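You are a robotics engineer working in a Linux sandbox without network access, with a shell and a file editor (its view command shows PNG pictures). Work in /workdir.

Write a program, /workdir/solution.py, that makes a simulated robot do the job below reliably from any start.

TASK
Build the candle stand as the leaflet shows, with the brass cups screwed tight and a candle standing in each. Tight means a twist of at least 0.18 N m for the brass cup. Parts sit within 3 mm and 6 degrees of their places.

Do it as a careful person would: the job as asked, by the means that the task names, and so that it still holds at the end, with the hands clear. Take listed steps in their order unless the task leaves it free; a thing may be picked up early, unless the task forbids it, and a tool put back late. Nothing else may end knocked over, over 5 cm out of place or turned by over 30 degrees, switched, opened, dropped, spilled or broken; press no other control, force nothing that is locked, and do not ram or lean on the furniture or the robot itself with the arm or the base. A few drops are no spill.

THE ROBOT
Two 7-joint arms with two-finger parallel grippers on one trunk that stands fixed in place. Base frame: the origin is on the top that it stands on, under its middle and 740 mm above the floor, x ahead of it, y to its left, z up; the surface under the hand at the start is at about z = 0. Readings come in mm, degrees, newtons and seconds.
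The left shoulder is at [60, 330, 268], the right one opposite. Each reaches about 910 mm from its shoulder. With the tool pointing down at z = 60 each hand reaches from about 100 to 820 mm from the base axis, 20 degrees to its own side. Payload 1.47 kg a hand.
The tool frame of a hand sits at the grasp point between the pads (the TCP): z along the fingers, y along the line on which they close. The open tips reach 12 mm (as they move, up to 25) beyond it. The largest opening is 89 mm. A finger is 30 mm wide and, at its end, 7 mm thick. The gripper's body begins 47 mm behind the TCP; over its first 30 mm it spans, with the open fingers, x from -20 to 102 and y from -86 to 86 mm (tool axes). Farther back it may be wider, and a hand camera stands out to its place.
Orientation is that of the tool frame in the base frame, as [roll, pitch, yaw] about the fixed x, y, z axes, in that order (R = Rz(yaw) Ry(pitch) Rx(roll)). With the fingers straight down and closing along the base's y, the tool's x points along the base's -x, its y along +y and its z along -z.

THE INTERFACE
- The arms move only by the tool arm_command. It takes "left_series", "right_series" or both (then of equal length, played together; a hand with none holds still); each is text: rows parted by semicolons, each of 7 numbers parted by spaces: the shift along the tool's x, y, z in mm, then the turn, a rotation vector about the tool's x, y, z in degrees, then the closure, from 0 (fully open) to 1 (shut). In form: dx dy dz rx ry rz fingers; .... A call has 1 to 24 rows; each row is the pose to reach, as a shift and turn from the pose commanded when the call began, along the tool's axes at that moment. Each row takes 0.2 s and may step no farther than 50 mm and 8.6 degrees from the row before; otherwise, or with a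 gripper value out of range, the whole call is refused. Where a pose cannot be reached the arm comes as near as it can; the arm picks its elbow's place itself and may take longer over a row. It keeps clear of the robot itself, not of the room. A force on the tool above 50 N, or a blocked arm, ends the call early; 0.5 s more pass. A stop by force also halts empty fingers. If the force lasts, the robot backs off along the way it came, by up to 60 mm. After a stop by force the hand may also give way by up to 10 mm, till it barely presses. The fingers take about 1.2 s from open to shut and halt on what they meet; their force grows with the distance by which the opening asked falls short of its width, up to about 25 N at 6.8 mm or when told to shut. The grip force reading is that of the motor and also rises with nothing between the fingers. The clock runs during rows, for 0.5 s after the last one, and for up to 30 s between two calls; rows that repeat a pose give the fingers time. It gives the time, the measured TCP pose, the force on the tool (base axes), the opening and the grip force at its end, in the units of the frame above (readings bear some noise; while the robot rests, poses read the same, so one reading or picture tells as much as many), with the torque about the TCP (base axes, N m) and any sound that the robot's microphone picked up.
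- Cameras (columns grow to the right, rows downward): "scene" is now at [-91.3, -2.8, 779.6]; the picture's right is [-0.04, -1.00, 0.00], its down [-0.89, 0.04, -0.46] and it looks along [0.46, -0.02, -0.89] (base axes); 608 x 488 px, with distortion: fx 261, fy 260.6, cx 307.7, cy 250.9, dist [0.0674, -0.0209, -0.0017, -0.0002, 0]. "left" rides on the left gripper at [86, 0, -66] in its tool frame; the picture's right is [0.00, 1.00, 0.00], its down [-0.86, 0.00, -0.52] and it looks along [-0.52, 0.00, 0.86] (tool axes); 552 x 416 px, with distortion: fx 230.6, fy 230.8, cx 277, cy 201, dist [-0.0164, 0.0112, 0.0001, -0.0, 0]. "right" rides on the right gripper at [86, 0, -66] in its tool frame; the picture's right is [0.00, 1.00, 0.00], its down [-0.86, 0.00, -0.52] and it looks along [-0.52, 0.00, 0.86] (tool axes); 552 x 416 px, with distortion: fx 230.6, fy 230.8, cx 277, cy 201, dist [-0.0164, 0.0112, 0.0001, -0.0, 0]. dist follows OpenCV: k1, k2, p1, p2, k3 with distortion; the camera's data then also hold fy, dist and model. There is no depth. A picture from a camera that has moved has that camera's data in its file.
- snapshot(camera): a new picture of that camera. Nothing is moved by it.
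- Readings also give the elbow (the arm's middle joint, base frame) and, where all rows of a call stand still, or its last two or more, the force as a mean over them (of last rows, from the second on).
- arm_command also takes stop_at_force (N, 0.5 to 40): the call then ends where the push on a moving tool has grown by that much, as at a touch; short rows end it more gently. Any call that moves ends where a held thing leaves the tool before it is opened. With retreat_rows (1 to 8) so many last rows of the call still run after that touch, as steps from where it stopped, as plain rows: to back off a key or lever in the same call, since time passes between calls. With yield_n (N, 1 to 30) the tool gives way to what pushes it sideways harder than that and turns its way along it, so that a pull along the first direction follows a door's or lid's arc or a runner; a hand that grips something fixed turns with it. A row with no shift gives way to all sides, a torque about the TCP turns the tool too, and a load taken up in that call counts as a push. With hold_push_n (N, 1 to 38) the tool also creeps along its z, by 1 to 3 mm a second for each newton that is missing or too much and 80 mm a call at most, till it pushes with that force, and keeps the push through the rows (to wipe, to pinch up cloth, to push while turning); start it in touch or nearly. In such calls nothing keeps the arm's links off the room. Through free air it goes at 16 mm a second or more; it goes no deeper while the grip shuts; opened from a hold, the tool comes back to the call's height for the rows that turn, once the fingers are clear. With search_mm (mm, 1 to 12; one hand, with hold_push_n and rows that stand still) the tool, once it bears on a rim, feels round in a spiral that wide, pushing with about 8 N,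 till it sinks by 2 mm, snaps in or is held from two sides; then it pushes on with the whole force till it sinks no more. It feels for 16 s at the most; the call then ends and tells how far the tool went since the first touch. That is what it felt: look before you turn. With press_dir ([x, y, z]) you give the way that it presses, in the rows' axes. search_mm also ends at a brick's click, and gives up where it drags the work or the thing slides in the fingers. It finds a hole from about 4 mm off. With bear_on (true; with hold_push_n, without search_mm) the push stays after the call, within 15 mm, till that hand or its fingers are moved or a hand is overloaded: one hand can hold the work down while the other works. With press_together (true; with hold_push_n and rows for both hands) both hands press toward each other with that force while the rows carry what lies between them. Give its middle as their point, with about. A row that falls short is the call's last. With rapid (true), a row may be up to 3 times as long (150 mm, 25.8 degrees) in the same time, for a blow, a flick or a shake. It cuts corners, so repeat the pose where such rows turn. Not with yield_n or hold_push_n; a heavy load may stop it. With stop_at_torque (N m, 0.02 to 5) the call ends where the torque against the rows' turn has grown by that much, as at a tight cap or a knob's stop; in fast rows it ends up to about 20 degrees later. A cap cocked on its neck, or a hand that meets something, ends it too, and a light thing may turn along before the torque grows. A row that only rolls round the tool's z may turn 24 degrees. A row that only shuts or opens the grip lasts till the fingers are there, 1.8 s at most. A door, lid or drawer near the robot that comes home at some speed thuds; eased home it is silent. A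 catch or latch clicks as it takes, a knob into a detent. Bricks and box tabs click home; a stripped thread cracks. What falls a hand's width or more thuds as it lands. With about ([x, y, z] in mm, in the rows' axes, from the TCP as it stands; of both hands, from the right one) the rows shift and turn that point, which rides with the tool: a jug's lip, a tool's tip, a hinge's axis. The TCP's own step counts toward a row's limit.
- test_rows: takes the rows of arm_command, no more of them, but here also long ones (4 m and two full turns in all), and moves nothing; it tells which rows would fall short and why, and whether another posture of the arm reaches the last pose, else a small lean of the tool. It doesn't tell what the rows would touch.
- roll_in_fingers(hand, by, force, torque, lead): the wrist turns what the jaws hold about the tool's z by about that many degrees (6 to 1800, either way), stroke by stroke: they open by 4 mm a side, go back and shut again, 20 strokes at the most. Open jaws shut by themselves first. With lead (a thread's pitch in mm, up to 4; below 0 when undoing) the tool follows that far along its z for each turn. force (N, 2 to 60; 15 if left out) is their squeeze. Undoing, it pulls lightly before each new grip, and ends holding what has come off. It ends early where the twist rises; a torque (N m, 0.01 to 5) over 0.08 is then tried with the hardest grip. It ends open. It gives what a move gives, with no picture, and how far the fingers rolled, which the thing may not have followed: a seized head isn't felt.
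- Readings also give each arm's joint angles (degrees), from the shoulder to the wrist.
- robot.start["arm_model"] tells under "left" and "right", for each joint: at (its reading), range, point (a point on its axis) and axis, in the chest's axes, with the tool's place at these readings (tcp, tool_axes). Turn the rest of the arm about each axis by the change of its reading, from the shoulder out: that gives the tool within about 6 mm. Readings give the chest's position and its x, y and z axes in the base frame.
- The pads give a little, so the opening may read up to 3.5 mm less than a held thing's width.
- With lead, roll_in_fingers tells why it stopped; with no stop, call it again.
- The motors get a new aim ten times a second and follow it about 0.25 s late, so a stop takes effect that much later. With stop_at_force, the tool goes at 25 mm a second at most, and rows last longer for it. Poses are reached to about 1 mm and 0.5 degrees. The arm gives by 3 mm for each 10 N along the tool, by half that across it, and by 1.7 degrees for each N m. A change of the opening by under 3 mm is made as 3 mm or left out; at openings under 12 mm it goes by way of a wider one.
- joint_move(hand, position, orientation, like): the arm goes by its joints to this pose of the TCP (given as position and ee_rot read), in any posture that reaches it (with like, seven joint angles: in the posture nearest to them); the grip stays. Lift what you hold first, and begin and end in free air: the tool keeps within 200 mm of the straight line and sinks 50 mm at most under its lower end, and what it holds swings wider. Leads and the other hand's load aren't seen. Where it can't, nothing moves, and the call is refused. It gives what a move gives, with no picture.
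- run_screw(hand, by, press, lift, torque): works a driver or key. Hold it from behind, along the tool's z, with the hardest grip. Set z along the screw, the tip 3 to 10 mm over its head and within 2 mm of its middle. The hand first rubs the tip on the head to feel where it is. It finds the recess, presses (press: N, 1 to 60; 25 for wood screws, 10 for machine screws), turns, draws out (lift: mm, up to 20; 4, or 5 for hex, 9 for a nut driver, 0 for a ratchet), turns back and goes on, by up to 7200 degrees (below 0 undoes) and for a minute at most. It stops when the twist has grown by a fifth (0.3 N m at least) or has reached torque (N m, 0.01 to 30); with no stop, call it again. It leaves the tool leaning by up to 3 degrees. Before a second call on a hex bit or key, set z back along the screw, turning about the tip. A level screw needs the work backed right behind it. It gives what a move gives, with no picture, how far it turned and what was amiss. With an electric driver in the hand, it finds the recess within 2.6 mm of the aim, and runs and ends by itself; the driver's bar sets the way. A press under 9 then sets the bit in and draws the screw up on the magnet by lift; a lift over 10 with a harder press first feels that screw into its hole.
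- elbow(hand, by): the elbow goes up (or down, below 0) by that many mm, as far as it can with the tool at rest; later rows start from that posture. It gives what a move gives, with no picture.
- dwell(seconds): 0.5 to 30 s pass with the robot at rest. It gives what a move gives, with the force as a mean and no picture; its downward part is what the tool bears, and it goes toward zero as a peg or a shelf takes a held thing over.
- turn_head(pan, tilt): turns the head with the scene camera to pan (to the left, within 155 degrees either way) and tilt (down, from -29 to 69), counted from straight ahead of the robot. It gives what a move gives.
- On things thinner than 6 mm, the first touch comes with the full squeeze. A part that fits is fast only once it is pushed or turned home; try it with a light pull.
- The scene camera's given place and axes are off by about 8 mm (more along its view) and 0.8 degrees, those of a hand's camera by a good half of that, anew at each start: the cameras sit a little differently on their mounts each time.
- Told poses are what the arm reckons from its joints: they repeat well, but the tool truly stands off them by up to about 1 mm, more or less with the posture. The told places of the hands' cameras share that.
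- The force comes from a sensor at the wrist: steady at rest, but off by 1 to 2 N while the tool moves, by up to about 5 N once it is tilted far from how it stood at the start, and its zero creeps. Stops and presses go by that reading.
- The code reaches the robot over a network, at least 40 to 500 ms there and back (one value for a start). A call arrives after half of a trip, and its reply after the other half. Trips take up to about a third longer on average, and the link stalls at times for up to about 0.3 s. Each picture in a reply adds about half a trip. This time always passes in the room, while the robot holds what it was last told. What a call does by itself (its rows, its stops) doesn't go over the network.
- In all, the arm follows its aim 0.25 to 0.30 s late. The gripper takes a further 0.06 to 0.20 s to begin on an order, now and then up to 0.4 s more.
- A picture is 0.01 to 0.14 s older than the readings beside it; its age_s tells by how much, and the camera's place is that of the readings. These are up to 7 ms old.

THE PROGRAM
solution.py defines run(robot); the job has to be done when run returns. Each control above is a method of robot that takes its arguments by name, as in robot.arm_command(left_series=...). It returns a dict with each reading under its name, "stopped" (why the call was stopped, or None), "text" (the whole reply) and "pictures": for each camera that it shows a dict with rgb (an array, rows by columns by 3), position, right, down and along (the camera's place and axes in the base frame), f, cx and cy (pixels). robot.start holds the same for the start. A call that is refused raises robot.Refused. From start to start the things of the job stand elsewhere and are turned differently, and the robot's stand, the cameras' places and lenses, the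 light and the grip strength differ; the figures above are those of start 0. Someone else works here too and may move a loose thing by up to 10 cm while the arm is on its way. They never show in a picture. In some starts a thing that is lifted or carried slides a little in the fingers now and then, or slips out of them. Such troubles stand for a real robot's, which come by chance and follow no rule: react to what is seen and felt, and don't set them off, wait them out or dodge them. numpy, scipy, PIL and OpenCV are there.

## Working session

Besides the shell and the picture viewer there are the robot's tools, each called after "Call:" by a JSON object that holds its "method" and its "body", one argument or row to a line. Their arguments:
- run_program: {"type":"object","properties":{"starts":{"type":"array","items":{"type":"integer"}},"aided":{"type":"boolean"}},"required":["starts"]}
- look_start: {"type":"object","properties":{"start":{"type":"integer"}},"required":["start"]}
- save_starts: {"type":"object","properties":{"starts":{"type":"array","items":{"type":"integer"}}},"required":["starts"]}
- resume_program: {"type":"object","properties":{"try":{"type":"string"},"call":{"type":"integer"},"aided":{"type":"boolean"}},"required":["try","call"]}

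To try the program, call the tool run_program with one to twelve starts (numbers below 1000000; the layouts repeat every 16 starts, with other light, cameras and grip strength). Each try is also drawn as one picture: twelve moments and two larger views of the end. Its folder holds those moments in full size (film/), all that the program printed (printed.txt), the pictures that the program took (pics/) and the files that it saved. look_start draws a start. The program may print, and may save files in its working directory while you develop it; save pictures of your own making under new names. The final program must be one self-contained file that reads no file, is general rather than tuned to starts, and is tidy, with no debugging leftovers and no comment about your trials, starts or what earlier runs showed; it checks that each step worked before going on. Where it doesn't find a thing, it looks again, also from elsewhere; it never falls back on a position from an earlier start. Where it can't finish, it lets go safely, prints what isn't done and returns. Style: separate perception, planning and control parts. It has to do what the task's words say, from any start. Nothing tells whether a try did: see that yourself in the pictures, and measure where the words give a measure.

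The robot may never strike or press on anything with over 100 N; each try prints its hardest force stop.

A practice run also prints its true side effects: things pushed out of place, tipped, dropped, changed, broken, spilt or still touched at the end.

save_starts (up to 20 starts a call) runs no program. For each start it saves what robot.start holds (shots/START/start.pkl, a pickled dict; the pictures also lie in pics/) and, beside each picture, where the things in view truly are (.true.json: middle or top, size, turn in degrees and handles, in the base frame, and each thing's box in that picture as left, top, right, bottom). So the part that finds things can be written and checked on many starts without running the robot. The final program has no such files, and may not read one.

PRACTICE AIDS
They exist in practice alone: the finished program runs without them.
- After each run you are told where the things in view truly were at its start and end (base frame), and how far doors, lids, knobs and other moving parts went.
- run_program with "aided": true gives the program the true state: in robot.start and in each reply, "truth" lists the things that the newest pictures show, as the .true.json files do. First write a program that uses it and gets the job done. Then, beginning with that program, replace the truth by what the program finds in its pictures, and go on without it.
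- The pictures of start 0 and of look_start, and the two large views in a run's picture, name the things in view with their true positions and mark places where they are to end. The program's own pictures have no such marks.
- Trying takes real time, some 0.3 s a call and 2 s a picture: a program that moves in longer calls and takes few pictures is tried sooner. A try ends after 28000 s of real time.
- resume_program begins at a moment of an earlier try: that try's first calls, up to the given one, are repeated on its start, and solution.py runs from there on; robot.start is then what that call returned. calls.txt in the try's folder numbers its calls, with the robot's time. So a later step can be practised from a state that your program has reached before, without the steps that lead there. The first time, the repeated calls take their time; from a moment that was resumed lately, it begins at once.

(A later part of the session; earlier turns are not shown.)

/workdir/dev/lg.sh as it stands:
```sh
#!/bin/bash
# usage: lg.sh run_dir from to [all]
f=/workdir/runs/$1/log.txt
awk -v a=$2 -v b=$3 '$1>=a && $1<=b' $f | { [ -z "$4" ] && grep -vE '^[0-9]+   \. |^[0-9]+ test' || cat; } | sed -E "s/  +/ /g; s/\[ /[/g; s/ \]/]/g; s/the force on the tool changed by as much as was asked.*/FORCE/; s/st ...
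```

Call:
{"method": "run_program", "body": {
  "starts": [2,5,7,8,9,10,11,12],
  "aided": true
}}

```text
start 2: the program ran to its end; ended at 1824 s after 1777 calls; force stops 0; side effects: none; picture: runs/011_start2/film.png
truly, at the start (base frame, mm): candle stand base middle [302.0, -74.0, 83.0], turned -90.0 degrees; pine knob middle [396.0, 72.0, 26.0], turned 129.0 degrees; white ball middle [543.0, -94.0, 27.0], turned -160.0 degrees; pine knob middle [376.0, 189.0, 26.0], turned -16.0 degrees; grey disc middle [200.0, -61.0, 15.0], turned -112.0 degrees; white ball middle [352.0, -410.0, 27.0], turned 30.0 degrees; grey disc middle [304.0, 304.0, 19.0], turned -115.0 degrees; pine knob middle [248.0, 158.0, 26.0], turned -179.0 degrees; white ball middle [95.0, -244.0, 18.0], turned -172.0 degrees; red candle middle [507.0, -304.0, 68.0], turned -90.0 degrees; red candle middle [507.0, -364.0, 68.0], turned -90.0 degrees; red candle middle [507.0, -424.0, 68.0], turned -90.0 degrees; brass cup middle [504.0, -256.0, 27.0], turned 73.0 degrees; brass cup middle [510.0, 63.0, 27.0], turned 64.0 degrees; brass cup middle [434.0, -59.0, 27.0], turned 28.0 degrees; candle stand work board middle [387.0, -74.0, 15.0], turned -90.0 degrees
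truly, at the end (base frame, mm): candle stand base middle [316.0, -75.0, 83.0], turned -95.0 degrees; pine knob middle [306.0, -174.0, 54.0], turned 92.0 degrees; white ball middle [325.0, 24.0, 89.0], turned 75.0 degrees; pine knob middle [325.0, 24.0, 54.0], turned -43.0 degrees; grey disc middle [315.0, -75.0, 137.0], turned -178.0 degrees; white ball middle [306.0, -174.0, 89.0], turned 67.0 degrees; grey disc middle [316.0, -76.0, 81.0], turned -148.0 degrees; pine knob middle [316.0, -76.0, 54.0], turned 154.0 degrees; white ball middle [315.0, -75.0, 109.0], turned -178.0 degrees; red candle middle [509.0, -304.0, 68.0], turned -90.0 degrees; red candle middle [509.0, -364.0, 68.0], turned -90.0 degrees; red candle middle [509.0, -424.0, 68.0], turned -90.0 degrees; brass cup middle [506.0, -256.0, 27.0], turned 73.0 degrees; brass cup middle [306.0, -175.0, 125.0], turned 20.0 degrees; brass cup middle [436.0, -59.0, 27.0], turned 28.0 degrees
Giving up: the cup does not come tight.
Not done: the cup on the outer rod.
Not done: the cup on the outer rod.
Not done: the cup on the middle rod.
Not done: the candle on the outer rod.
Not done: the candle on the outer rod.
Not done: the candle on the middle rod.
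t 1824 wall 6670 cpu 38|484 the cup does not come tight|690 the cup does not come tight|898 the cup does not come tight|1092 the cup does not come tight|1276 the cup does not come tight|1459 the cup does not come tight|1639 the cup does not come tight|1819 the cup does not come tight

start 5: the program ran to its end; ended at 1896 s after 1781 calls; force stops 0; side effects: none; picture: runs/011_start5/film.png
truly, at the start (base frame, mm): candle stand base middle [238.0, -5.0, 83.0], turned 112.0 degrees; pine knob middle [463.0, 176.0, 26.0], turned 7.0 degrees; white ball middle [458.0, -23.0, 27.0], turned 157.0 degrees; pine knob middle [419.0, 277.0, 26.0], turned -102.0 degrees; grey disc middle [249.0, -292.0, 19.0], turned 61.0 degrees; white ball middle [552.0, -458.0, 27.0], turned 72.0 degrees; grey disc middle [144.0, 210.0, 10.0], turned -8.0 degrees; pine knob middle [199.0, 319.0, 21.0], turned 65.0 degrees; white ball middle [263.0, -417.0, 27.0], turned 162.0 degrees; red candle middle [507.0, -254.0, 68.0], turned -90.0 degrees; red candle middle [507.0, -314.0, 68.0], turned -90.0 degrees; red candle middle [507.0, -374.0, 68.0], turned -90.0 degrees; brass cup middle [526.0, -170.0, 27.0], turned -134.0 degrees; brass cup middle [482.0, 50.0, 27.0], turned -139.0 degrees; brass cup middle [530.0, -18.0, 27.0], turned -159.0 degrees; candle stand work board middle [387.0, -24.0, 15.0], turned -90.0 degrees
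truly, at the end (base frame, mm): candle stand base middle [255.0, -18.0, 83.0], turned 88.0 degrees; pine knob middle [253.0, -118.0, 54.0], turned -53.0 degrees; white ball middle [252.0, -117.0, 89.0], turned 124.0 degrees; pine knob middle [258.0, 82.0, 54.0], turned -128.0 degrees; grey disc middle [255.0, -18.0, 81.0], turned 77.0 degrees; white ball middle [257.0, 82.0, 89.0], turned 145.0 degrees; grey disc middle [255.0, -18.0, 137.0], turned 12.0 degrees; pine knob middle [255.0, -18.0, 54.0], turned 101.0 degrees; white ball middle [255.0, -18.0, 109.0], turned -111.0 degrees; red candle middle [509.0, -255.0, 68.0], turned -90.0 degrees; red candle middle [509.0, -315.0, 68.0], turned -90.0 degrees; red candle middle [510.0, -375.0, 68.0], turned -90.0 degrees; brass cup middle [528.0, -171.0, 27.0], turned -134.0 degrees; brass cup middle [253.0, -118.0, 125.0], turned 136.0 degrees; brass cup middle [532.0, -19.0, 27.0], turned -159.0 degrees
Giving up: a move was refused (row 1 steps farther than a row can; nothing moved).
Not done: the cup on the outer rod.
Not done: the cup on the outer rod.
Not done: the cup on the middle rod.
Not done: the candle on the outer rod.
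Not done: the candle on the outer rod.
Not done: the candle on the middle rod.
t 1896 wall 6680 cpu 42|339 the right hand cannot get at the disc that way|550 the cup does not come tight|677 refused|885 the cup does not come tight|1099 the cup does not come tight|1314 the cup does not come tight|1528 the cup does not come tight|1743 the cup does not come tight

start 7: the program ran to its end; ended at 1525 s after 1535 calls; force stops 0; side effects: none; picture: runs/011_start7/film.png
truly, at the start (base frame, mm): candle stand base middle [252.0, 76.0, 83.0], turned -90.0 degrees; pine knob middle [425.0, 155.0, 26.0], turned 6.0 degrees; white ball middle [447.0, -93.0, 27.0], turned 28.0 degrees; pine knob middle [374.0, 396.0, 26.0], turned 167.0 degrees; grey disc middle [103.0, 22.0, 10.0], turned 58.0 degrees; white ball middle [402.0, -207.0, 27.0], turned -21.0 degrees; grey disc middle [250.0, 337.0, 19.0], turned 149.0 degrees; pine knob middle [113.0, 180.0, 17.0], turned 66.0 degrees; white ball middle [62.0, -146.0, 18.0], turned 110.0 degrees; red candle middle [457.0, -154.0, 68.0], turned -90.0 degrees; red candle middle [457.0, -214.0, 68.0], turned -90.0 degrees; red candle middle [457.0, -274.0, 68.0], turned -90.0 degrees; brass cup middle [371.0, 251.0, 27.0], turned -158.0 degrees; brass cup middle [365.0, -36.0, 27.0], turned 163.0 degrees; brass cup middle [447.0, 94.0, 27.0], turned 42.0 degrees; candle stand leaflet middle [624.0, 95.0, 133.0], turned -90.0 degrees
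truly, at the end (base frame, mm): candle stand base middle [260.0, 70.0, 83.0], turned -96.0 degrees; pine knob middle [250.0, -30.0, 54.0], turned -16.0 degrees; white ball middle [249.0, -29.0, 89.0], turned -10.0 degrees; pine knob middle [271.0, 169.0, 54.0], turned 92.0 degrees; grey disc middle [260.0, 70.0, 137.0], turned 66.0 degrees; white ball middle [271.0, 169.0, 89.0], turned 110.0 degrees; grey disc middle [260.0, 70.0, 81.0], turned 91.0 degrees; pine knob middle [260.0, 70.0, 54.0], turned 87.0 degrees; white ball middle [260.0, 70.0, 109.0], turned 43.0 degrees; red candle middle [458.0, -153.0, 68.0], turned -90.0 degrees; red candle middle [458.0, -213.0, 68.0], turned -90.0 degrees; red candle middle [458.0, -273.0, 68.0], turned -90.0 degrees; brass cup middle [372.0, 252.0, 27.0], turned -158.0 degrees; brass cup middle [249.0, -29.0, 125.0], turned 126.0 degrees; brass cup middle [448.0, 95.0, 27.0], turned 42.0 degrees
Giving up: a move was refused (row 1 steps farther than a row can; nothing moved).
Not done: the cup on the outer rod.
Not done: the cup on the outer rod.
Not done: the cup on the middle rod.
Not done: the candle on the outer rod.
Not done: the candle on the outer rod.
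Not done: the candle on the middle rod.
t 1525 wall 5134 cpu 46|130 the right hand cannot get at the knob that way|133 the right hand cannot get at the knob that way|265 the left hand cannot get at the ball that way|268 the left hand cannot get at the ball that way|503 the cup does not come tight|670 the cup does not come tight|806 refused|940 refused

start 8: the program ran to its end; ended at 1629 s after 1490 calls; force stops 0; side effects: none; picture: runs/011_start8/film.png
truly, at the start (base frame, mm): candle stand base middle [252.0, -74.0, 83.0], turned -90.0 degrees; pine knob middle [475.0, 91.0, 26.0], turned -99.0 degrees; white ball middle [422.0, -62.0, 27.0], turned -89.0 degrees; pine knob middle [328.0, 189.0, 26.0], turned -45.0 degrees; grey disc middle [150.0, -47.0, 15.0], turned -176.0 degrees; white ball middle [480.0, -495.0, 27.0], turned 154.0 degrees; grey disc middle [173.0, 268.0, 19.0], turned 144.0 degrees; pine knob middle [183.0, 124.0, 26.0], turned -34.0 degrees; white ball middle [199.0, -418.0, 27.0], turned 76.0 degrees; red candle middle [457.0, -304.0, 68.0], turned -90.0 degrees; red candle middle [457.0, -364.0, 68.0], turned -90.0 degrees; red candle middle [457.0, -424.0, 68.0], turned -90.0 degrees; brass cup middle [500.0, -205.0, 27.0], turned 8.0 degrees; brass cup middle [381.0, 49.0, 27.0], turned -92.0 degrees; brass cup middle [414.0, -137.0, 27.0], turned -38.0 degrees; candle stand work board middle [337.0, -74.0, 15.0], turned -90.0 degrees
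truly, at the end (base frame, mm): candle stand base middle [264.0, -75.0, 83.0], turned -98.0 degrees; pine knob middle [278.0, 23.0, 54.0], turned -17.0 degrees; white ball middle [250.0, -174.0, 89.0], turned -127.0 degrees; pine knob middle [250.0, -175.0, 54.0], turned -96.0 degrees; grey disc middle [264.0, -76.0, 81.0], turned -97.0 degrees; white ball middle [278.0, 24.0, 89.0], turned -108.0 degrees; grey disc middle [264.0, -76.0, 137.0], turned 108.0 degrees; pine knob middle [264.0, -76.0, 54.0], turned -51.0 degrees; white ball middle [264.0, -76.0, 109.0], turned 144.0 degrees; red candle middle [458.0, -304.0, 68.0], turned -90.0 degrees; red candle middle [458.0, -364.0, 68.0], turned -90.0 degrees; red candle middle [458.0, -424.0, 68.0], turned -90.0 degrees; brass cup middle [501.0, -205.0, 27.0], turned 8.0 degrees; brass cup middle [250.0, -174.0, 125.0], turned -174.0 degrees; brass cup middle [415.0, -137.0, 27.0], turned -38.0 degrees
Giving up: a move was refused (row 1 steps farther than a row can; nothing moved).
Not done: the cup on the outer rod.
Not done: the cup on the outer rod.
Not done: the cup on the middle rod.
Not done: the candle on the outer rod.
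Not done: the candle on the outer rod.
Not done: the candle on the middle rod.
t 1629 wall 5420 cpu 41|306 the right hand cannot get at the disc that way|518 the cup does not come tight|648 refused|681 refused|893 the cup does not come tight|1110 the cup does not come tight|1263 refused|1454 the cup does not come tight

start 9: the program ran to its end; ended at 632 s after 374 calls; force stops 0; side effects: none; picture: runs/011_start9/film.png
truly, at the start (base frame, mm): candle stand base middle [167.0, -23.0, 83.0], turned 110.0 degrees; pine knob middle [324.0, -20.0, 26.0], turned -158.0 degrees; white ball middle [337.0, -229.0, 27.0], turned 60.0 degrees; pine knob middle [306.0, 312.0, 26.0], turned -172.0 degrees; grey disc middle [232.0, -450.0, 19.0], turned 84.0 degrees; white ball middle [600.0, -303.0, 19.0], turned -90.0 degrees; grey disc middle [195.0, 290.0, 19.0], turned -36.0 degrees; pine knob middle [43.0, 233.0, 17.0], turned -5.0 degrees; red candle middle [454.0, -275.0, 68.0], turned -90.0 degrees; red candle middle [454.0, -335.0, 68.0], turned -90.0 degrees; red candle middle [453.0, -395.0, 68.0], turned -90.0 degrees; brass cup middle [484.0, -53.0, 27.0], turned -10.0 degrees; brass cup middle [440.0, 40.0, 27.0], turned -173.0 degrees; brass cup middle [442.0, -173.0, 27.0], turned -113.0 degrees; candle stand leaflet middle [632.0, -24.0, 133.0], turned -90.0 degrees; candle stand work board middle [335.0, -44.0, 15.0], turned -90.0 degrees
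truly, at the end (base frame, mm): candle stand base middle [180.0, -23.0, 83.0], turned 92.0 degrees; pine knob middle [183.0, -123.0, 54.0], turned -176.0 degrees; white ball middle [183.0, -123.0, 89.0], turned 46.0 degrees; pine knob middle [177.0, 77.0, 54.0], turned 123.0 degrees; grey disc middle [180.0, -23.0, 81.0], turned 171.0 degrees; white ball middle [600.0, -303.0, 19.0], turned -90.0 degrees; grey disc middle [195.0, 290.0, 19.0], turned -36.0 degrees; pine knob middle [180.0, -22.0, 54.0], turned 41.0 degrees; white ball middle [177.0, 76.0, 89.0], turned 41.0 degrees; red candle middle [454.0, -275.0, 68.0], turned -90.0 degrees; red candle middle [454.0, -335.0, 68.0], turned -90.0 degrees; red candle middle [453.0, -395.0, 68.0], turned -90.0 degrees; brass cup middle [484.0, -53.0, 27.0], turned -10.0 degrees; brass cup middle [440.0, 40.0, 27.0], turned -173.0 degrees; brass cup middle [442.0, -173.0, 27.0], turned -113.0 degrees
Giving up: no ball was found that a hand can take.
Not done: the ball on the middle rod.
Not done: the disc on the middle rod.
Not done: the cup on the outer rod.
Not done: the cup on the outer rod.
Not done: the cup on the middle rod.
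Not done: the candle on the outer rod.
Not done: the candle on the outer rod.
Not done: the candle on the middle rod.
t 631 wall 956 cpu 72|297 no ball was found that a hand can take|348 no ball was found that a hand can take|397 no ball was found that a hand can take|442 no ball was found that a hand can take|491 no ball was found that a hand can take|538 no ball was found that a hand can take|586 no ball was found that a hand can take|631 no ball was found that a hand can take

start 10: the program ran to its end; ended at 2286 s after 1831 calls; force stops 0; side effects: none; picture: runs/011_start10/film.png
truly, at the start (base frame, mm): candle stand base middle [194.0, 25.0, 82.0], turned 138.0 degrees; pine knob middle [429.0, 17.0, 26.0], turned 177.0 degrees; white ball middle [404.0, -93.0, 27.0], turned 139.0 degrees; pine knob middle [497.0, 221.0, 26.0], turned -103.0 degrees; grey disc middle [300.0, -378.0, 19.0], turned 95.0 degrees; white ball middle [427.0, -322.0, 27.0], turned 72.0 degrees; grey disc middle [93.0, 211.0, 10.0], turned 89.0 degrees; pine knob middle [264.0, 347.0, 26.0], turned 108.0 degrees; white ball middle [152.0, -178.0, 18.0], turned -14.0 degrees; red candle middle [507.0, -254.0, 68.0], turned -90.0 degrees; red candle middle [507.0, -314.0, 68.0], turned -90.0 degrees; red candle middle [507.0, -374.0, 68.0], turned -90.0 degrees; brass cup middle [489.0, 17.0, 27.0], turned 107.0 degrees; brass cup middle [509.0, 149.0, 27.0], turned 61.0 degrees; brass cup middle [519.0, -97.0, 27.0], turned -156.0 degrees; candle stand work board middle [387.0, -24.0, 15.0], turned -90.0 degrees
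truly, at the end (base frame, mm): candle stand base middle [265.0, 22.0, 83.0], turned 87.0 degrees; pine knob middle [259.0, -78.0, 54.0], turned 149.0 degrees; white ball middle [259.0, -78.0, 89.0], turned 116.0 degrees; pine knob middle [270.0, 122.0, 54.0], turned -108.0 degrees; grey disc middle [265.0, 22.0, 81.0], turned 165.0 degrees; white ball middle [270.0, 122.0, 89.0], turned -159.0 degrees; grey disc middle [265.0, 22.0, 137.0], turned 100.0 degrees; pine knob middle [265.0, 22.0, 54.0], turned 43.0 degrees; white ball middle [265.0, 22.0, 109.0], turned 78.0 degrees; red candle middle [508.0, -253.0, 68.0], turned -90.0 degrees; red candle middle [508.0, -313.0, 68.0], turned -90.0 degrees; red candle middle [508.0, -373.0, 68.0], turned -90.0 degrees; brass cup middle [259.0, -77.0, 125.0], turned 31.0 degrees; brass cup middle [511.0, 150.0, 27.0], turned 61.0 degrees; brass cup middle [521.0, -96.0, 27.0], turned -156.0 degrees
Giving up: the cup does not come tight.
Not done: the cup on the outer rod.
Not done: the cup on the outer rod.
Not done: the cup on the middle rod.
Not done: the candle on the outer rod.
Not done: the candle on the outer rod.
Not done: the candle on the middle rod.
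t 2286 wall 7906 cpu 44|320 the left hand cannot get at the ball that way|331 the ball is not where it was|342 the ball is not where it was|628 the cup does not come tight|862 the cup does not come tight|1039 refused|1291 the cup does not come tight|1516 the cup does not come tight

start 11: the program ran to its end; ended at 2421 s after 1874 calls; force stops 0; side effects: none; picture: runs/011_start11/film.png
truly, at the start (base frame, mm): candle stand base middle [324.0, -166.0, 83.0], turned 79.0 degrees; pine knob middle [457.0, 35.0, 26.0], turned 116.0 degrees; white ball middle [475.0, -90.0, 27.0], turned -83.0 degrees; pine knob middle [429.0, 201.0, 26.0], turned 131.0 degrees; grey disc middle [131.0, -137.0, 10.0], turned 9.0 degrees; white ball middle [419.0, -371.0, 27.0], turned -19.0 degrees; grey disc middle [161.0, 28.0, 10.0], turned 50.0 degrees; pine knob middle [82.0, 119.0, 17.0], turned -28.0 degrees; white ball middle [176.0, -340.0, 19.0], turned 138.0 degrees; red candle middle [507.0, -254.0, 68.0], turned -90.0 degrees; red candle middle [507.0, -314.0, 68.0], turned -90.0 degrees; red candle middle [507.0, -374.0, 68.0], turned -90.0 degrees; brass cup middle [406.0, 108.0, 27.0], turned 12.0 degrees; brass cup middle [546.0, 55.0, 27.0], turned -69.0 degrees; brass cup middle [526.0, -167.0, 27.0], turned -173.0 degrees; candle stand work board middle [387.0, -24.0, 15.0], turned -90.0 degrees
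truly, at the end (base frame, mm): candle stand base middle [337.0, -159.0, 83.0], turned 72.0 degrees; pine knob middle [367.0, -64.0, 54.0], turned 81.0 degrees; white ball middle [307.0, -254.0, 89.0], turned -99.0 degrees; pine knob middle [308.0, -254.0, 54.0], turned 65.0 degrees; grey disc middle [337.0, -159.0, 137.0], turned 21.0 degrees; white ball middle [367.0, -64.0, 89.0], turned 66.0 degrees; grey disc middle [337.0, -159.0, 81.0], turned 2.0 degrees; pine knob middle [337.0, -159.0, 54.0], turned -62.0 degrees; white ball middle [337.0, -159.0, 109.0], turned 153.0 degrees; red candle middle [510.0, -252.0, 68.0], turned -90.0 degrees; red candle middle [510.0, -312.0, 68.0], turned -90.0 degrees; red candle middle [510.0, -372.0, 68.0], turned -90.0 degrees; brass cup middle [307.0, -254.0, 125.0], turned -40.0 degrees; brass cup middle [549.0, 57.0, 27.0], turned -69.0 degrees; brass cup middle [529.0, -165.0, 27.0], turned -173.0 degrees
Giving up: the cup does not come tight.
Not done: the cup on the outer rod.
Not done: the cup on the outer rod.
Not done: the cup on the middle rod.
Not done: the candle on the outer rod.
Not done: the candle on the outer rod.
Not done: the candle on the middle rod.
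t 2421 wall 8608 cpu 50|157 the right hand cannot get at the knob that way|308 the ball is not where it was|320 the ball is not where it was|671 the cup does not come tight|905 the cup does not come tight|1147 the cup does not come tight|1406 the cup does not come tight|1664 the cup does not come tight

start 12: the program ran to its end; ended at 2154 s after 1755 calls; force stops 0; side effects: none; picture: runs/011_start12/film.png
truly, at the start (base frame, mm): candle stand base middle [268.0, 49.0, 83.0], turned 70.0 degrees; pine knob middle [406.0, 212.0, 26.0], turned -54.0 degrees; white ball middle [502.0, -103.0, 27.0], turned 44.0 degrees; pine knob middle [422.0, 327.0, 26.0], turned 106.0 degrees; grey disc middle [265.0, -305.0, 19.0], turned -170.0 degrees; white ball middle [406.0, -222.0, 27.0], turned 70.0 degrees; grey disc middle [227.0, 411.0, 19.0], turned -14.0 degrees; pine knob middle [151.0, 251.0, 17.0], turned 120.0 degrees; white ball middle [88.0, -51.0, 18.0], turned -67.0 degrees; red candle middle [512.0, -196.0, 68.0], turned -90.0 degrees; red candle middle [512.0, -256.0, 68.0], turned -90.0 degrees; red candle middle [513.0, -316.0, 68.0], turned -90.0 degrees; brass cup middle [421.0, -65.0, 27.0], turned -89.0 degrees; brass cup middle [473.0, 165.0, 27.0], turned -19.0 degrees; brass cup middle [491.0, 8.0, 27.0], turned 40.0 degrees; candle stand work board middle [391.0, 33.0, 15.0], turned -90.0 degrees
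truly, at the end (base frame, mm): candle stand base middle [279.0, 41.0, 83.0], turned 60.0 degrees; pine knob middle [229.0, -45.0, 54.0], turned -107.0 degrees; white ball middle [229.0, -45.0, 89.0], turned 12.0 degrees; pine knob middle [328.0, 127.0, 54.0], turned 66.0 degrees; grey disc middle [279.0, 41.0, 81.0], turned -156.0 degrees; white ball middle [328.0, 127.0, 89.0], turned 87.0 degrees; grey disc middle [279.0, 41.0, 137.0], turned -102.0 degrees; pine knob middle [278.0, 41.0, 54.0], turned 117.0 degrees; white ball middle [279.0, 41.0, 109.0], turned -62.0 degrees; red candle middle [514.0, -197.0, 68.0], turned -90.0 degrees; red candle middle [514.0, -257.0, 68.0], turned -90.0 degrees; red candle middle [514.0, -317.0, 68.0], turned -90.0 degrees; brass cup middle [423.0, -65.0, 27.0], turned -89.0 degrees; brass cup middle [475.0, 164.0, 27.0], turned -19.0 degrees; brass cup middle [228.0, -45.0, 125.0], turned -45.0 degrees
Giving up: a move was refused (row 1 steps farther than a row can; nothing moved).
Not done: the cup on the outer rod.
Not done: the cup on the outer rod.
Not done: the cup on the middle rod.
Not done: the candle on the outer rod.
Not done: the candle on the outer rod.
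Not done: the candle on the middle rod.
t 2154 wall 7107 cpu 55|145 the knob is not where it was|156 the right hand cannot get at the knob that way|159 the right hand cannot get at the knob that way|167 something is in the way of the knob|173 the knob is not where it was|684 the cup does not come tight|828 refused|1067 the cup does not come tight
```

```bash
cd /workdir; grep -n "FETCH cup" runs/011_start7/log.txt | head -2; W=200 dev/lg.sh 011_start7 372 445 | grep -v "pic " | head -64
```

```text
390:332 FETCH cup [365.4 -36.4  27.2] tilt 0 right cost 0.5 lean 0 pitch 0 [ 0.   0.  22.6] True
373 stroke at 138 z 152.1 [0.9 -3.3 1.2] [-0.1 0. 0.] 27.6 [36. -16. 21. 146. 7. 50. 130.] None
381 stroke at 138 z 152.2 [0.6 -0.3 0.3] [0.1 0. -0.] 28.3 [36. -16. 22. 146. 8. 49. 130.] None
388 stroke at -18 z 152.8 [0.4 0. 0.7] [-0.1 0.1 0.] 27.6 [56. -15. 2. 146. 1. 49. -21.] row 7: the torque grew by the amount asked; th
393 tighten 3 -0.070 [-1.1 -3.9 7.3] lag -0.2
394 tighten 6 -0.090 [-1.2 -4.1 7.5] lag -0.4
394 tighten 9 -0.110 [-1.1 -3.8 7.1] lag 0.0
395 tighten 12 -0.170 [-1.5 -3.6 7.5] lag 0.0
396 tighten 15 -0.210 [-1.7 -3.7 7.1] lag 0.1
397 tighten 18 -0.210 [-1.3 -3.5 7.5] lag 0.2
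398 tighten 21 -0.300 [-0.8 -1. 6.3] lag 0.4
398 tighten 24 -0.360 [1.5 -0.9 5.2] lag 0.3
399 tighten 27 -0.420 [1. -0.9 5.4] lag 0.2
400 tighten 30 -0.360 [1.8 -2.7 6.] lag 0.2
401 tighten 33 -0.320 [1.7 -0.5 5.] lag 0.3
402 tighten 36 -0.290 [1.5 -1.3 5.2] lag 0.2
402 tighten 39 -0.240 [0.8 -1.4 5.5] lag -0.0
403 tighten 42 -0.230 [1.3 -1. 4.7] lag 0.0
405 stroke at 47 z 150.3 [1.2 -0.5 1.1] [-0.1 0. -0.] 28.3 [46. -15. 12. 146. 4. 48. 42.] row 3: the torque grew by the amount asked; th
409 tighten 3 -0.261 [-0.5 -3. 6.3] lag 0.8
410 tighten 6 -0.221 [1. -2.5 6.] lag 0.6
410 tighten 9 -0.181 [0.7 -2.7 6.5] lag 0.8
411 tighten 12 -0.182 [0.9 -2.9 6.5] lag 0.5
412 tighten 15 -0.141 [1.2 -3.1 6.3] lag 0.7
413 tighten 18 -0.101 [1. -2. 4.4] lag 0.4
414 tighten 21 -0.041 [-0.2 -2. 4.7] lag 0.7
414 tighten 24 -0.202 [0.5 -1.9 4.8] lag 0.9
415 tighten 27 -0.391 [-0.5 -2.4 5.2] lag 1.0
416 tighten 30 -0.391 [0. -2.4 5.] lag 1.3
417 tighten 33 -0.240 [-0.7 -2.2 4.9] lag 1.0
418 tighten 36 -0.213 [1.2 -4.1 5.4] lag 0.8
418 tighten 39 -0.221 [-1. -4.9 6.4] lag 0.7
419 tighten 42 -0.191 [-0.8 -4.7 5.4] lag 0.6
421 stroke at 107 z 149.6 [2.2 0.7 0.4] [0.1 0.1 -0.1] 28.3 [36. -16. 21. 146. 8. 49. 99.] row 2: the torque grew by the amount asked; th
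425 tighten 3 -0.280 [-0.8 0.1 6.3] lag 0.3
426 tighten 6 -0.240 [1.4 0.7 5.5] lag 0.2
426 tighten 9 -0.191 [0.4 -1.5 6.1] lag 0.1
427 tighten 12 -0.150 [2.3 -1.1 4.4] lag 0.0
428 tighten 15 -0.120 [0.6 -0.5 4.] lag 0.2
429 tighten 18 -0.080 [0.9 -1.1 4.4] lag 0.0
430 tighten 21 -0.020 [1.1 -0.9 4.4] lag 0.1
430 tighten 24 -0.190 [0.6 -0.7 4.4] lag 0.4
431 tighten 27 -0.390 [-1.7 0.9 4.3] lag 1.0
432 tighten 30 -0.330 [-0.3 0. 4.7] lag 0.7
433 tighten 33 -0.290 [1.7 -1. 4.4] lag 0.3
433 tighten 36 -0.270 [-0.7 -1.3 5.8] lag 0.5
434 tighten 39 -0.220 [-0.7 -1.6 5.] lag 0.2
435 tighten 42 -0.160 [-1.4 -1.2 5.] lag 0.3
437 stroke at 136 z 149.9 [0.4 -0.3 1.3] [0.1 0.1 -0.] 28.1 [31. -16. 26. 146. 9. 49. 126.] row 1: the torque grew by the amount asked; th
441 tighten 3 -0.270 [-0.4 0. 5.9] lag 0.7
442 tighten 6 -0.250 [-0.9 0.6 6.3] lag 0.6
443 tighten 9 -0.220 [0.1 -0.9 6.6] lag 0.6
444 tighten 12 -0.170 [1.7 -0.7 4.3] lag 0.2
444 tighten 15 -0.130 [1.4 -0.6 4.5] lag 0.1
445 tighten 18 -0.100 [-1.4 -0.8 5.2] lag 0.4
```

```bash
cd /workdir; for s in 2 5 7 8 10 11 12; do echo "== $s"; grep -E "tighten|stroke" runs/011_start$s/log.txt | awk '/stroke/{printf "\n%s %s z%s %s |", $1,$4,$6,($0~/None$/?"":"snug"); n++; if(n>8) exit} /tighten/{printf " %.2f",-$4}' ; echo; done; grep -h -B3 "row 1 steps" runs/011_start7/log.txt | cut -c1-200 | head -8
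```

```text
== 2

340 138 z151.4  |
350 138 z150.8  |
360 138 z150.4  |
368 138 z150.7  |
376 73 z151.0 snug | 0.16 0.21 0.24 0.32 0.41 0.34 0.29 0.26 0.22 0.19 0.15 0.11 0.07 -0.01
394 120 z151.1 snug | 0.07 0.01 0.14 0.36 0.34 0.28 0.24 0.22 0.19 0.15 0.11 0.02 0.15 0.27
411 138 z151.3  |
417 -137 z154.8 snug | 0.16 0.12 0.09 -0.00 0.15 0.28 0.36 0.30 0.24 0.20 0.18 0.13 0.09 0.05
434 -90 z150.4 snug |
== 5

403 138 z151.5  |
414 138 z152.7  |
422 138 z152.5  |
431 138 z152.5  |
439 -8 z153.2 snug | 0.35 0.29 0.25 0.21 0.19 0.17 0.12 0.09 0.03 0.07 0.25 0.30 0.23 0.21
456 62 z149.6 snug | 0.17 0.14 0.12 0.08 0.06 0.02 0.15 0.32 0.27 0.23 0.23 0.18 0.16 0.13
474 119 z150.8 snug | 0.02 0.05 0.28 0.30 0.27 0.24 0.21 0.17 0.15 0.12 0.08 0.03 0.23 0.26
492 138 z150.7  |
498 -137 z154.8 snug |
== 7

355 138 z151.2  |
364 138 z152.2  |
373 138 z152.1  |
381 138 z152.2  |
388 -18 z152.8 snug | 0.07 0.09 0.11 0.17 0.21 0.21 0.30 0.36 0.42 0.36 0.32 0.29 0.24 0.23
405 47 z150.3 snug | 0.26 0.22 0.18 0.18 0.14 0.10 0.04 0.20 0.39 0.39 0.24 0.21 0.22 0.19
421 107 z149.6 snug | 0.28 0.24 0.19 0.15 0.12 0.08 0.02 0.19 0.39 0.33 0.29 0.27 0.22 0.16
437 136 z149.9 snug | 0.27 0.25 0.22 0.17 0.13 0.10 0.03 0.11 0.33 0.35 0.30 0.26 0.24 0.20
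454 136 z149.7 snug |
== 8

368 138 z151.6  |
377 138 z150.9  |
386 138 z150.6  |
396 138 z150.6  |
405 56 z150.9 snug | 0.06 0.12 0.12 0.13 0.20 0.22 0.20 0.28 0.40 0.46 0.36 0.30 0.27 0.23
423 131 z150.7 snug | 0.07 0.03 0.24 0.37 0.32 0.28 0.25 0.22 0.19 0.15 0.11 0.04 0.20 0.46
441 138 z151.0  |
448 -136 z154.1 snug | 0.17 0.12 0.04 0.16 0.29 0.34 0.28 0.27 0.25 0.21 0.16 0.14 0.09 0.04
466 -91 z151.0 snug |
== 10

454 138 z155.6  |
465 138 z156.3  |
476 138 z156.6  |
485 138 z156.6  |
494 4 z156.8 snug | 0.17 0.19 0.21 0.26 0.28 0.27 0.23 0.19 0.18 0.15 0.11 0.06 0.00 0.13
515 49 z154.7 snug | 0.31 0.23 0.22 0.20 0.17 0.10 0.10 0.02 0.04 0.20 0.33 0.28 0.23 0.20
536 117 z154.7 snug | 0.15 0.12 0.09 0.06 0.01 0.09 0.15 0.23 0.24 0.29 0.28 0.29 0.25 0.19
558 138 z155.3  |
565 -129 z158.6 snug |
== 11

505 138 z151.4  |
516 138 z151.3  |
527 138 z150.5  |
537 138 z149.6  |
547 138 z149.6  |
555 -61 z150.1 snug | 0.14 0.20 0.29 0.30 0.38 0.40 0.39 0.27 0.23 0.22 0.17 0.15 0.04 0.04
577 -15 z151.7 snug | 0.28 0.36 0.31 0.26 0.23 0.20 0.13 0.12 0.07 0.01 0.22 0.41 0.31 0.30
599 55 z149.4 snug | 0.28 0.26 0.22 0.17 0.12 0.08 0.01 0.24 0.36 0.36 0.29 0.27 0.24 0.19
620 116 z152.0 snug |
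== 12

530 138 z151.5  |
539 138 z150.7  |
549 138 z150.7  |
558 138 z150.7  |
567 42 z150.6 snug | 0.16 0.28 0.32 0.36 0.34 0.25 0.26 0.21 0.16 0.16 0.08 0.08 0.01 0.14
588 138 z150.1  |
595 -138 z154.1 snug | 0.20 0.29 0.35 0.33 0.33 0.27 0.25 0.19 0.20 0.13 0.13 0.08 -0.01 0.20
618 138 z148.3  |
625 -137 z154.4 snug |
804   . 702 arm_c r [249.9, -24.4, 148.8] w 28.3 F [1.0, 0.7, 0.3] q [ 34 -16  24 146   8  49  85] {'stop_at_torque': 0.1} stopped in row 3 (right hand): the torque grew by the amount asked; the comma
804 stroke at 93 z 148.8 [1.  0.7 0.3] [ 0.   0.1 -0.1] 28.3 [ 34. -16.  24. 146.   8.  49.  85.] stopped in row 3 (right hand): the torque grew by the amount asked; th
806   . 703 arm_c r [250.0, -24.4, 148.8] w 37.5 F [0.3, -0.3, 0.2] q [ 34 -16  24 146   8  49  85] 
806 SETBACK refused row 1 steps farther than a row can; nothing moved
--
939   . 850 arm_c l [250.1, -25.3, 148.0] w 28.3 F [0.8, -0.3, 0.0] q [ 49  -6  12 138   2  48 -98] {'stop_at_torque': 0.1} stopped in row 3 (left hand): the torque grew by the amount asked; the comma
939 stroke at 95 z 148.0 [ 0.8 -0.3  0. ] [0. 0. 0.] 28.3 [ 49.  -6.  12. 138.   2.  48. -98.] stopped in row 3 (left hand): the torque grew by the amount asked; the
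940   . 851 arm_c l [250.0, -25.3, 147.9] w 37.5 F [-0.1, -0.4, 0.0] q [ 49  -6  12 138   2  48 -98] 
```

```bash
cd /workdir; grep -hiE "sound|crack|thud|click" runs/011_start*/log.txt | cut -c1-250 | head -5; grep -E "WORLD" runs/011_start9/log.txt | sed -E 's/  +/ /g' | cut -c1-600 | head -3;  for s in 5 7 8 10 11 12; do echo "== $s"; grep -E -B1 "SETBACK the [^c]|SETBACK some" <(grep -E "FETCH|SETBACK" runs/011_start$s/log.txt) | sed -E 's/  +/ /g' | cut -c1-150| grep -v '^--' | head -12; done
```

```text
47 WORLD stand [167.2 -23.6 37. ] tilt 0.0 missing [] knob[324 -21 26] T0 q0.99 knob[306 312 26] T0 q0.97 knob[ 45 232 17] T0 q0.90 ball[ 337 -230 27] T0 q0.99 ball[ 599 -304 19] T79 q0.97 ball[ 165 -419 27] T0 q0.93 disc[ 232 -450 19] T0 q0.77 disc[195 291 19] T0 q0.73 cup[484 -54 27] T0 q0.94 cup[ 442 -174 27] T0 q0.94 cup[439 40 27] T0 q0.92 candle[ 453 -395 68] T0 q0.81 candle[ 454 -275 68] T0 q0.80 candle[ 453 -335 68] T0 q0.72
348 WORLD stand [179.7 -23.3 37. ] tilt 0.0 missing [] ball[ 600 -304 18] T79 q0.98 disc[195 290 19] T0 q0.77 cup[440 40 27] T0 q0.95 cup[ 442 -174 27] T0 q0.95 cup[484 -54 27] T0 q0.93 candle[ 454 -275 68] T0 q0.80 candle[ 453 -395 68] T0 q0.80 candle[ 453 -335 68] T0 q0.70
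397 WORLD stand [179.8 -23.3 37. ] tilt 0.0 missing [] ball[ 599 -304 18] T79 q0.97 disc[195 290 19] T0 q0.76 cup[ 442 -174 27] T0 q0.95 cup[440 40 27] T0 q0.94 cup[484 -54 27] T0 q0.93 candle[ 454 -275 68] T0 q0.80 candle[ 453 -395 68] T0 q0.79 candle[ 453 -335 68] T0 q0.68
== 5
336 FETCH disc [144.3 210.2 9.9] tilt 0 right cost 8.4 lean 0 pitch 0 [ 0. 0. 15.7] True
339 SETBACK the right hand cannot get at the disc that way
== 7
121 FETCH knob [113.5 179.9 16.9] tilt 0 right cost 8.4 lean 0 pitch 0 [0. 0. 9.6] True
130 SETBACK the right hand cannot get at the knob that way
130 FETCH knob [113.5 179.9 16.9] tilt 0 right cost 11.1 lean 0 pitch 0 [0. 0. 9.6] True
133 SETBACK the right hand cannot get at the knob that way
262 FETCH ball [ 63.4 -145.9 18.3] tilt 0 left cost 5.7 lean 0 pitch 0 [0. 0. 9.7] True
265 SETBACK the left hand cannot get at the ball that way
265 FETCH ball [ 63.4 -145.9 18.3] tilt 0 left cost 8.7 lean 0 pitch 0 [0. 0. 9.7] True
268 SETBACK the left hand cannot get at the ball that way
== 8
302 FETCH disc [174.2 267.1 18.6] tilt 0 right cost 11.2 lean 0 pitch 0 [ 0. 0. 15.7] True
306 SETBACK the right hand cannot get at the disc that way
== 10
311 FETCH ball [ 152.7 -177.5 17.4] tilt 0 left cost 6.2 lean 0 pitch 0 [0. 0. 9.7] True
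320 SETBACK the left hand cannot get at the ball that way
320 FETCH ball [ 152.7 -177.5 17.4] tilt 0 right cost 6.9 lean 15 pitch 15 [ 0. 0. 12.7] True
331 SETBACK the ball is not where it was
334 FETCH ball [ 167.3 -105.6 17.6] tilt 0 left cost 2.0 lean 0 pitch 0 [0. 0. 9.7] True
342 SETBACK the ball is not where it was
== 11
148 FETCH knob [ 82.2 118.9 17.2] tilt 0 right cost 5.0 lean 0 pitch 0 [0. 0. 9.6] True
157 SETBACK the right hand cannot get at the knob that way
300 FETCH ball [ 177.2 -340.9 19. ] tilt 54 right cost 24.7 lean 32 pitch 82 [ 4. 0. 17.7] False
308 SETBACK the ball is not where it was
312 FETCH ball [ 178.3 -342.2 20.6] tilt 59 right cost 22.1 lean 38 pitch 82 [-0. 0. 12.7] False
320 SETBACK the ball is not where it was
== 12
138 FETCH knob [150.5 251.2 16.7] tilt 0 left cost 12.0 lean 30 pitch 30 [ 5.8 0. 12.7] True
145 SETBACK the knob is not where it was
147 FETCH knob [146.7 180.4 17.2] tilt 0 right cost 7.3 lean 0 pitch 0 [0. 0. 9.6] True
156 SETBACK the right hand cannot get at the knob that way
156 FETCH knob [146.7 180.4 17.2] tilt 0 right cost 10.0 lean 0 pitch 0 [0. 0. 9.6] True
159 SETBACK the right hand cannot get at the knob that way
159 FETCH knob [146.7 180.4 17.2] tilt 0 left cost 10.0 lean 15 pitch 15 [ 7.8 0. 10.9] True
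167 SETBACK something is in the way of the knob
167 FETCH knob [146.1 181.4 17.2] tilt 0 left cost 10.0 lean 23 pitch 23 [ 4.7 0. 12.3] True
173 SETBACK the knob is not where it was
```

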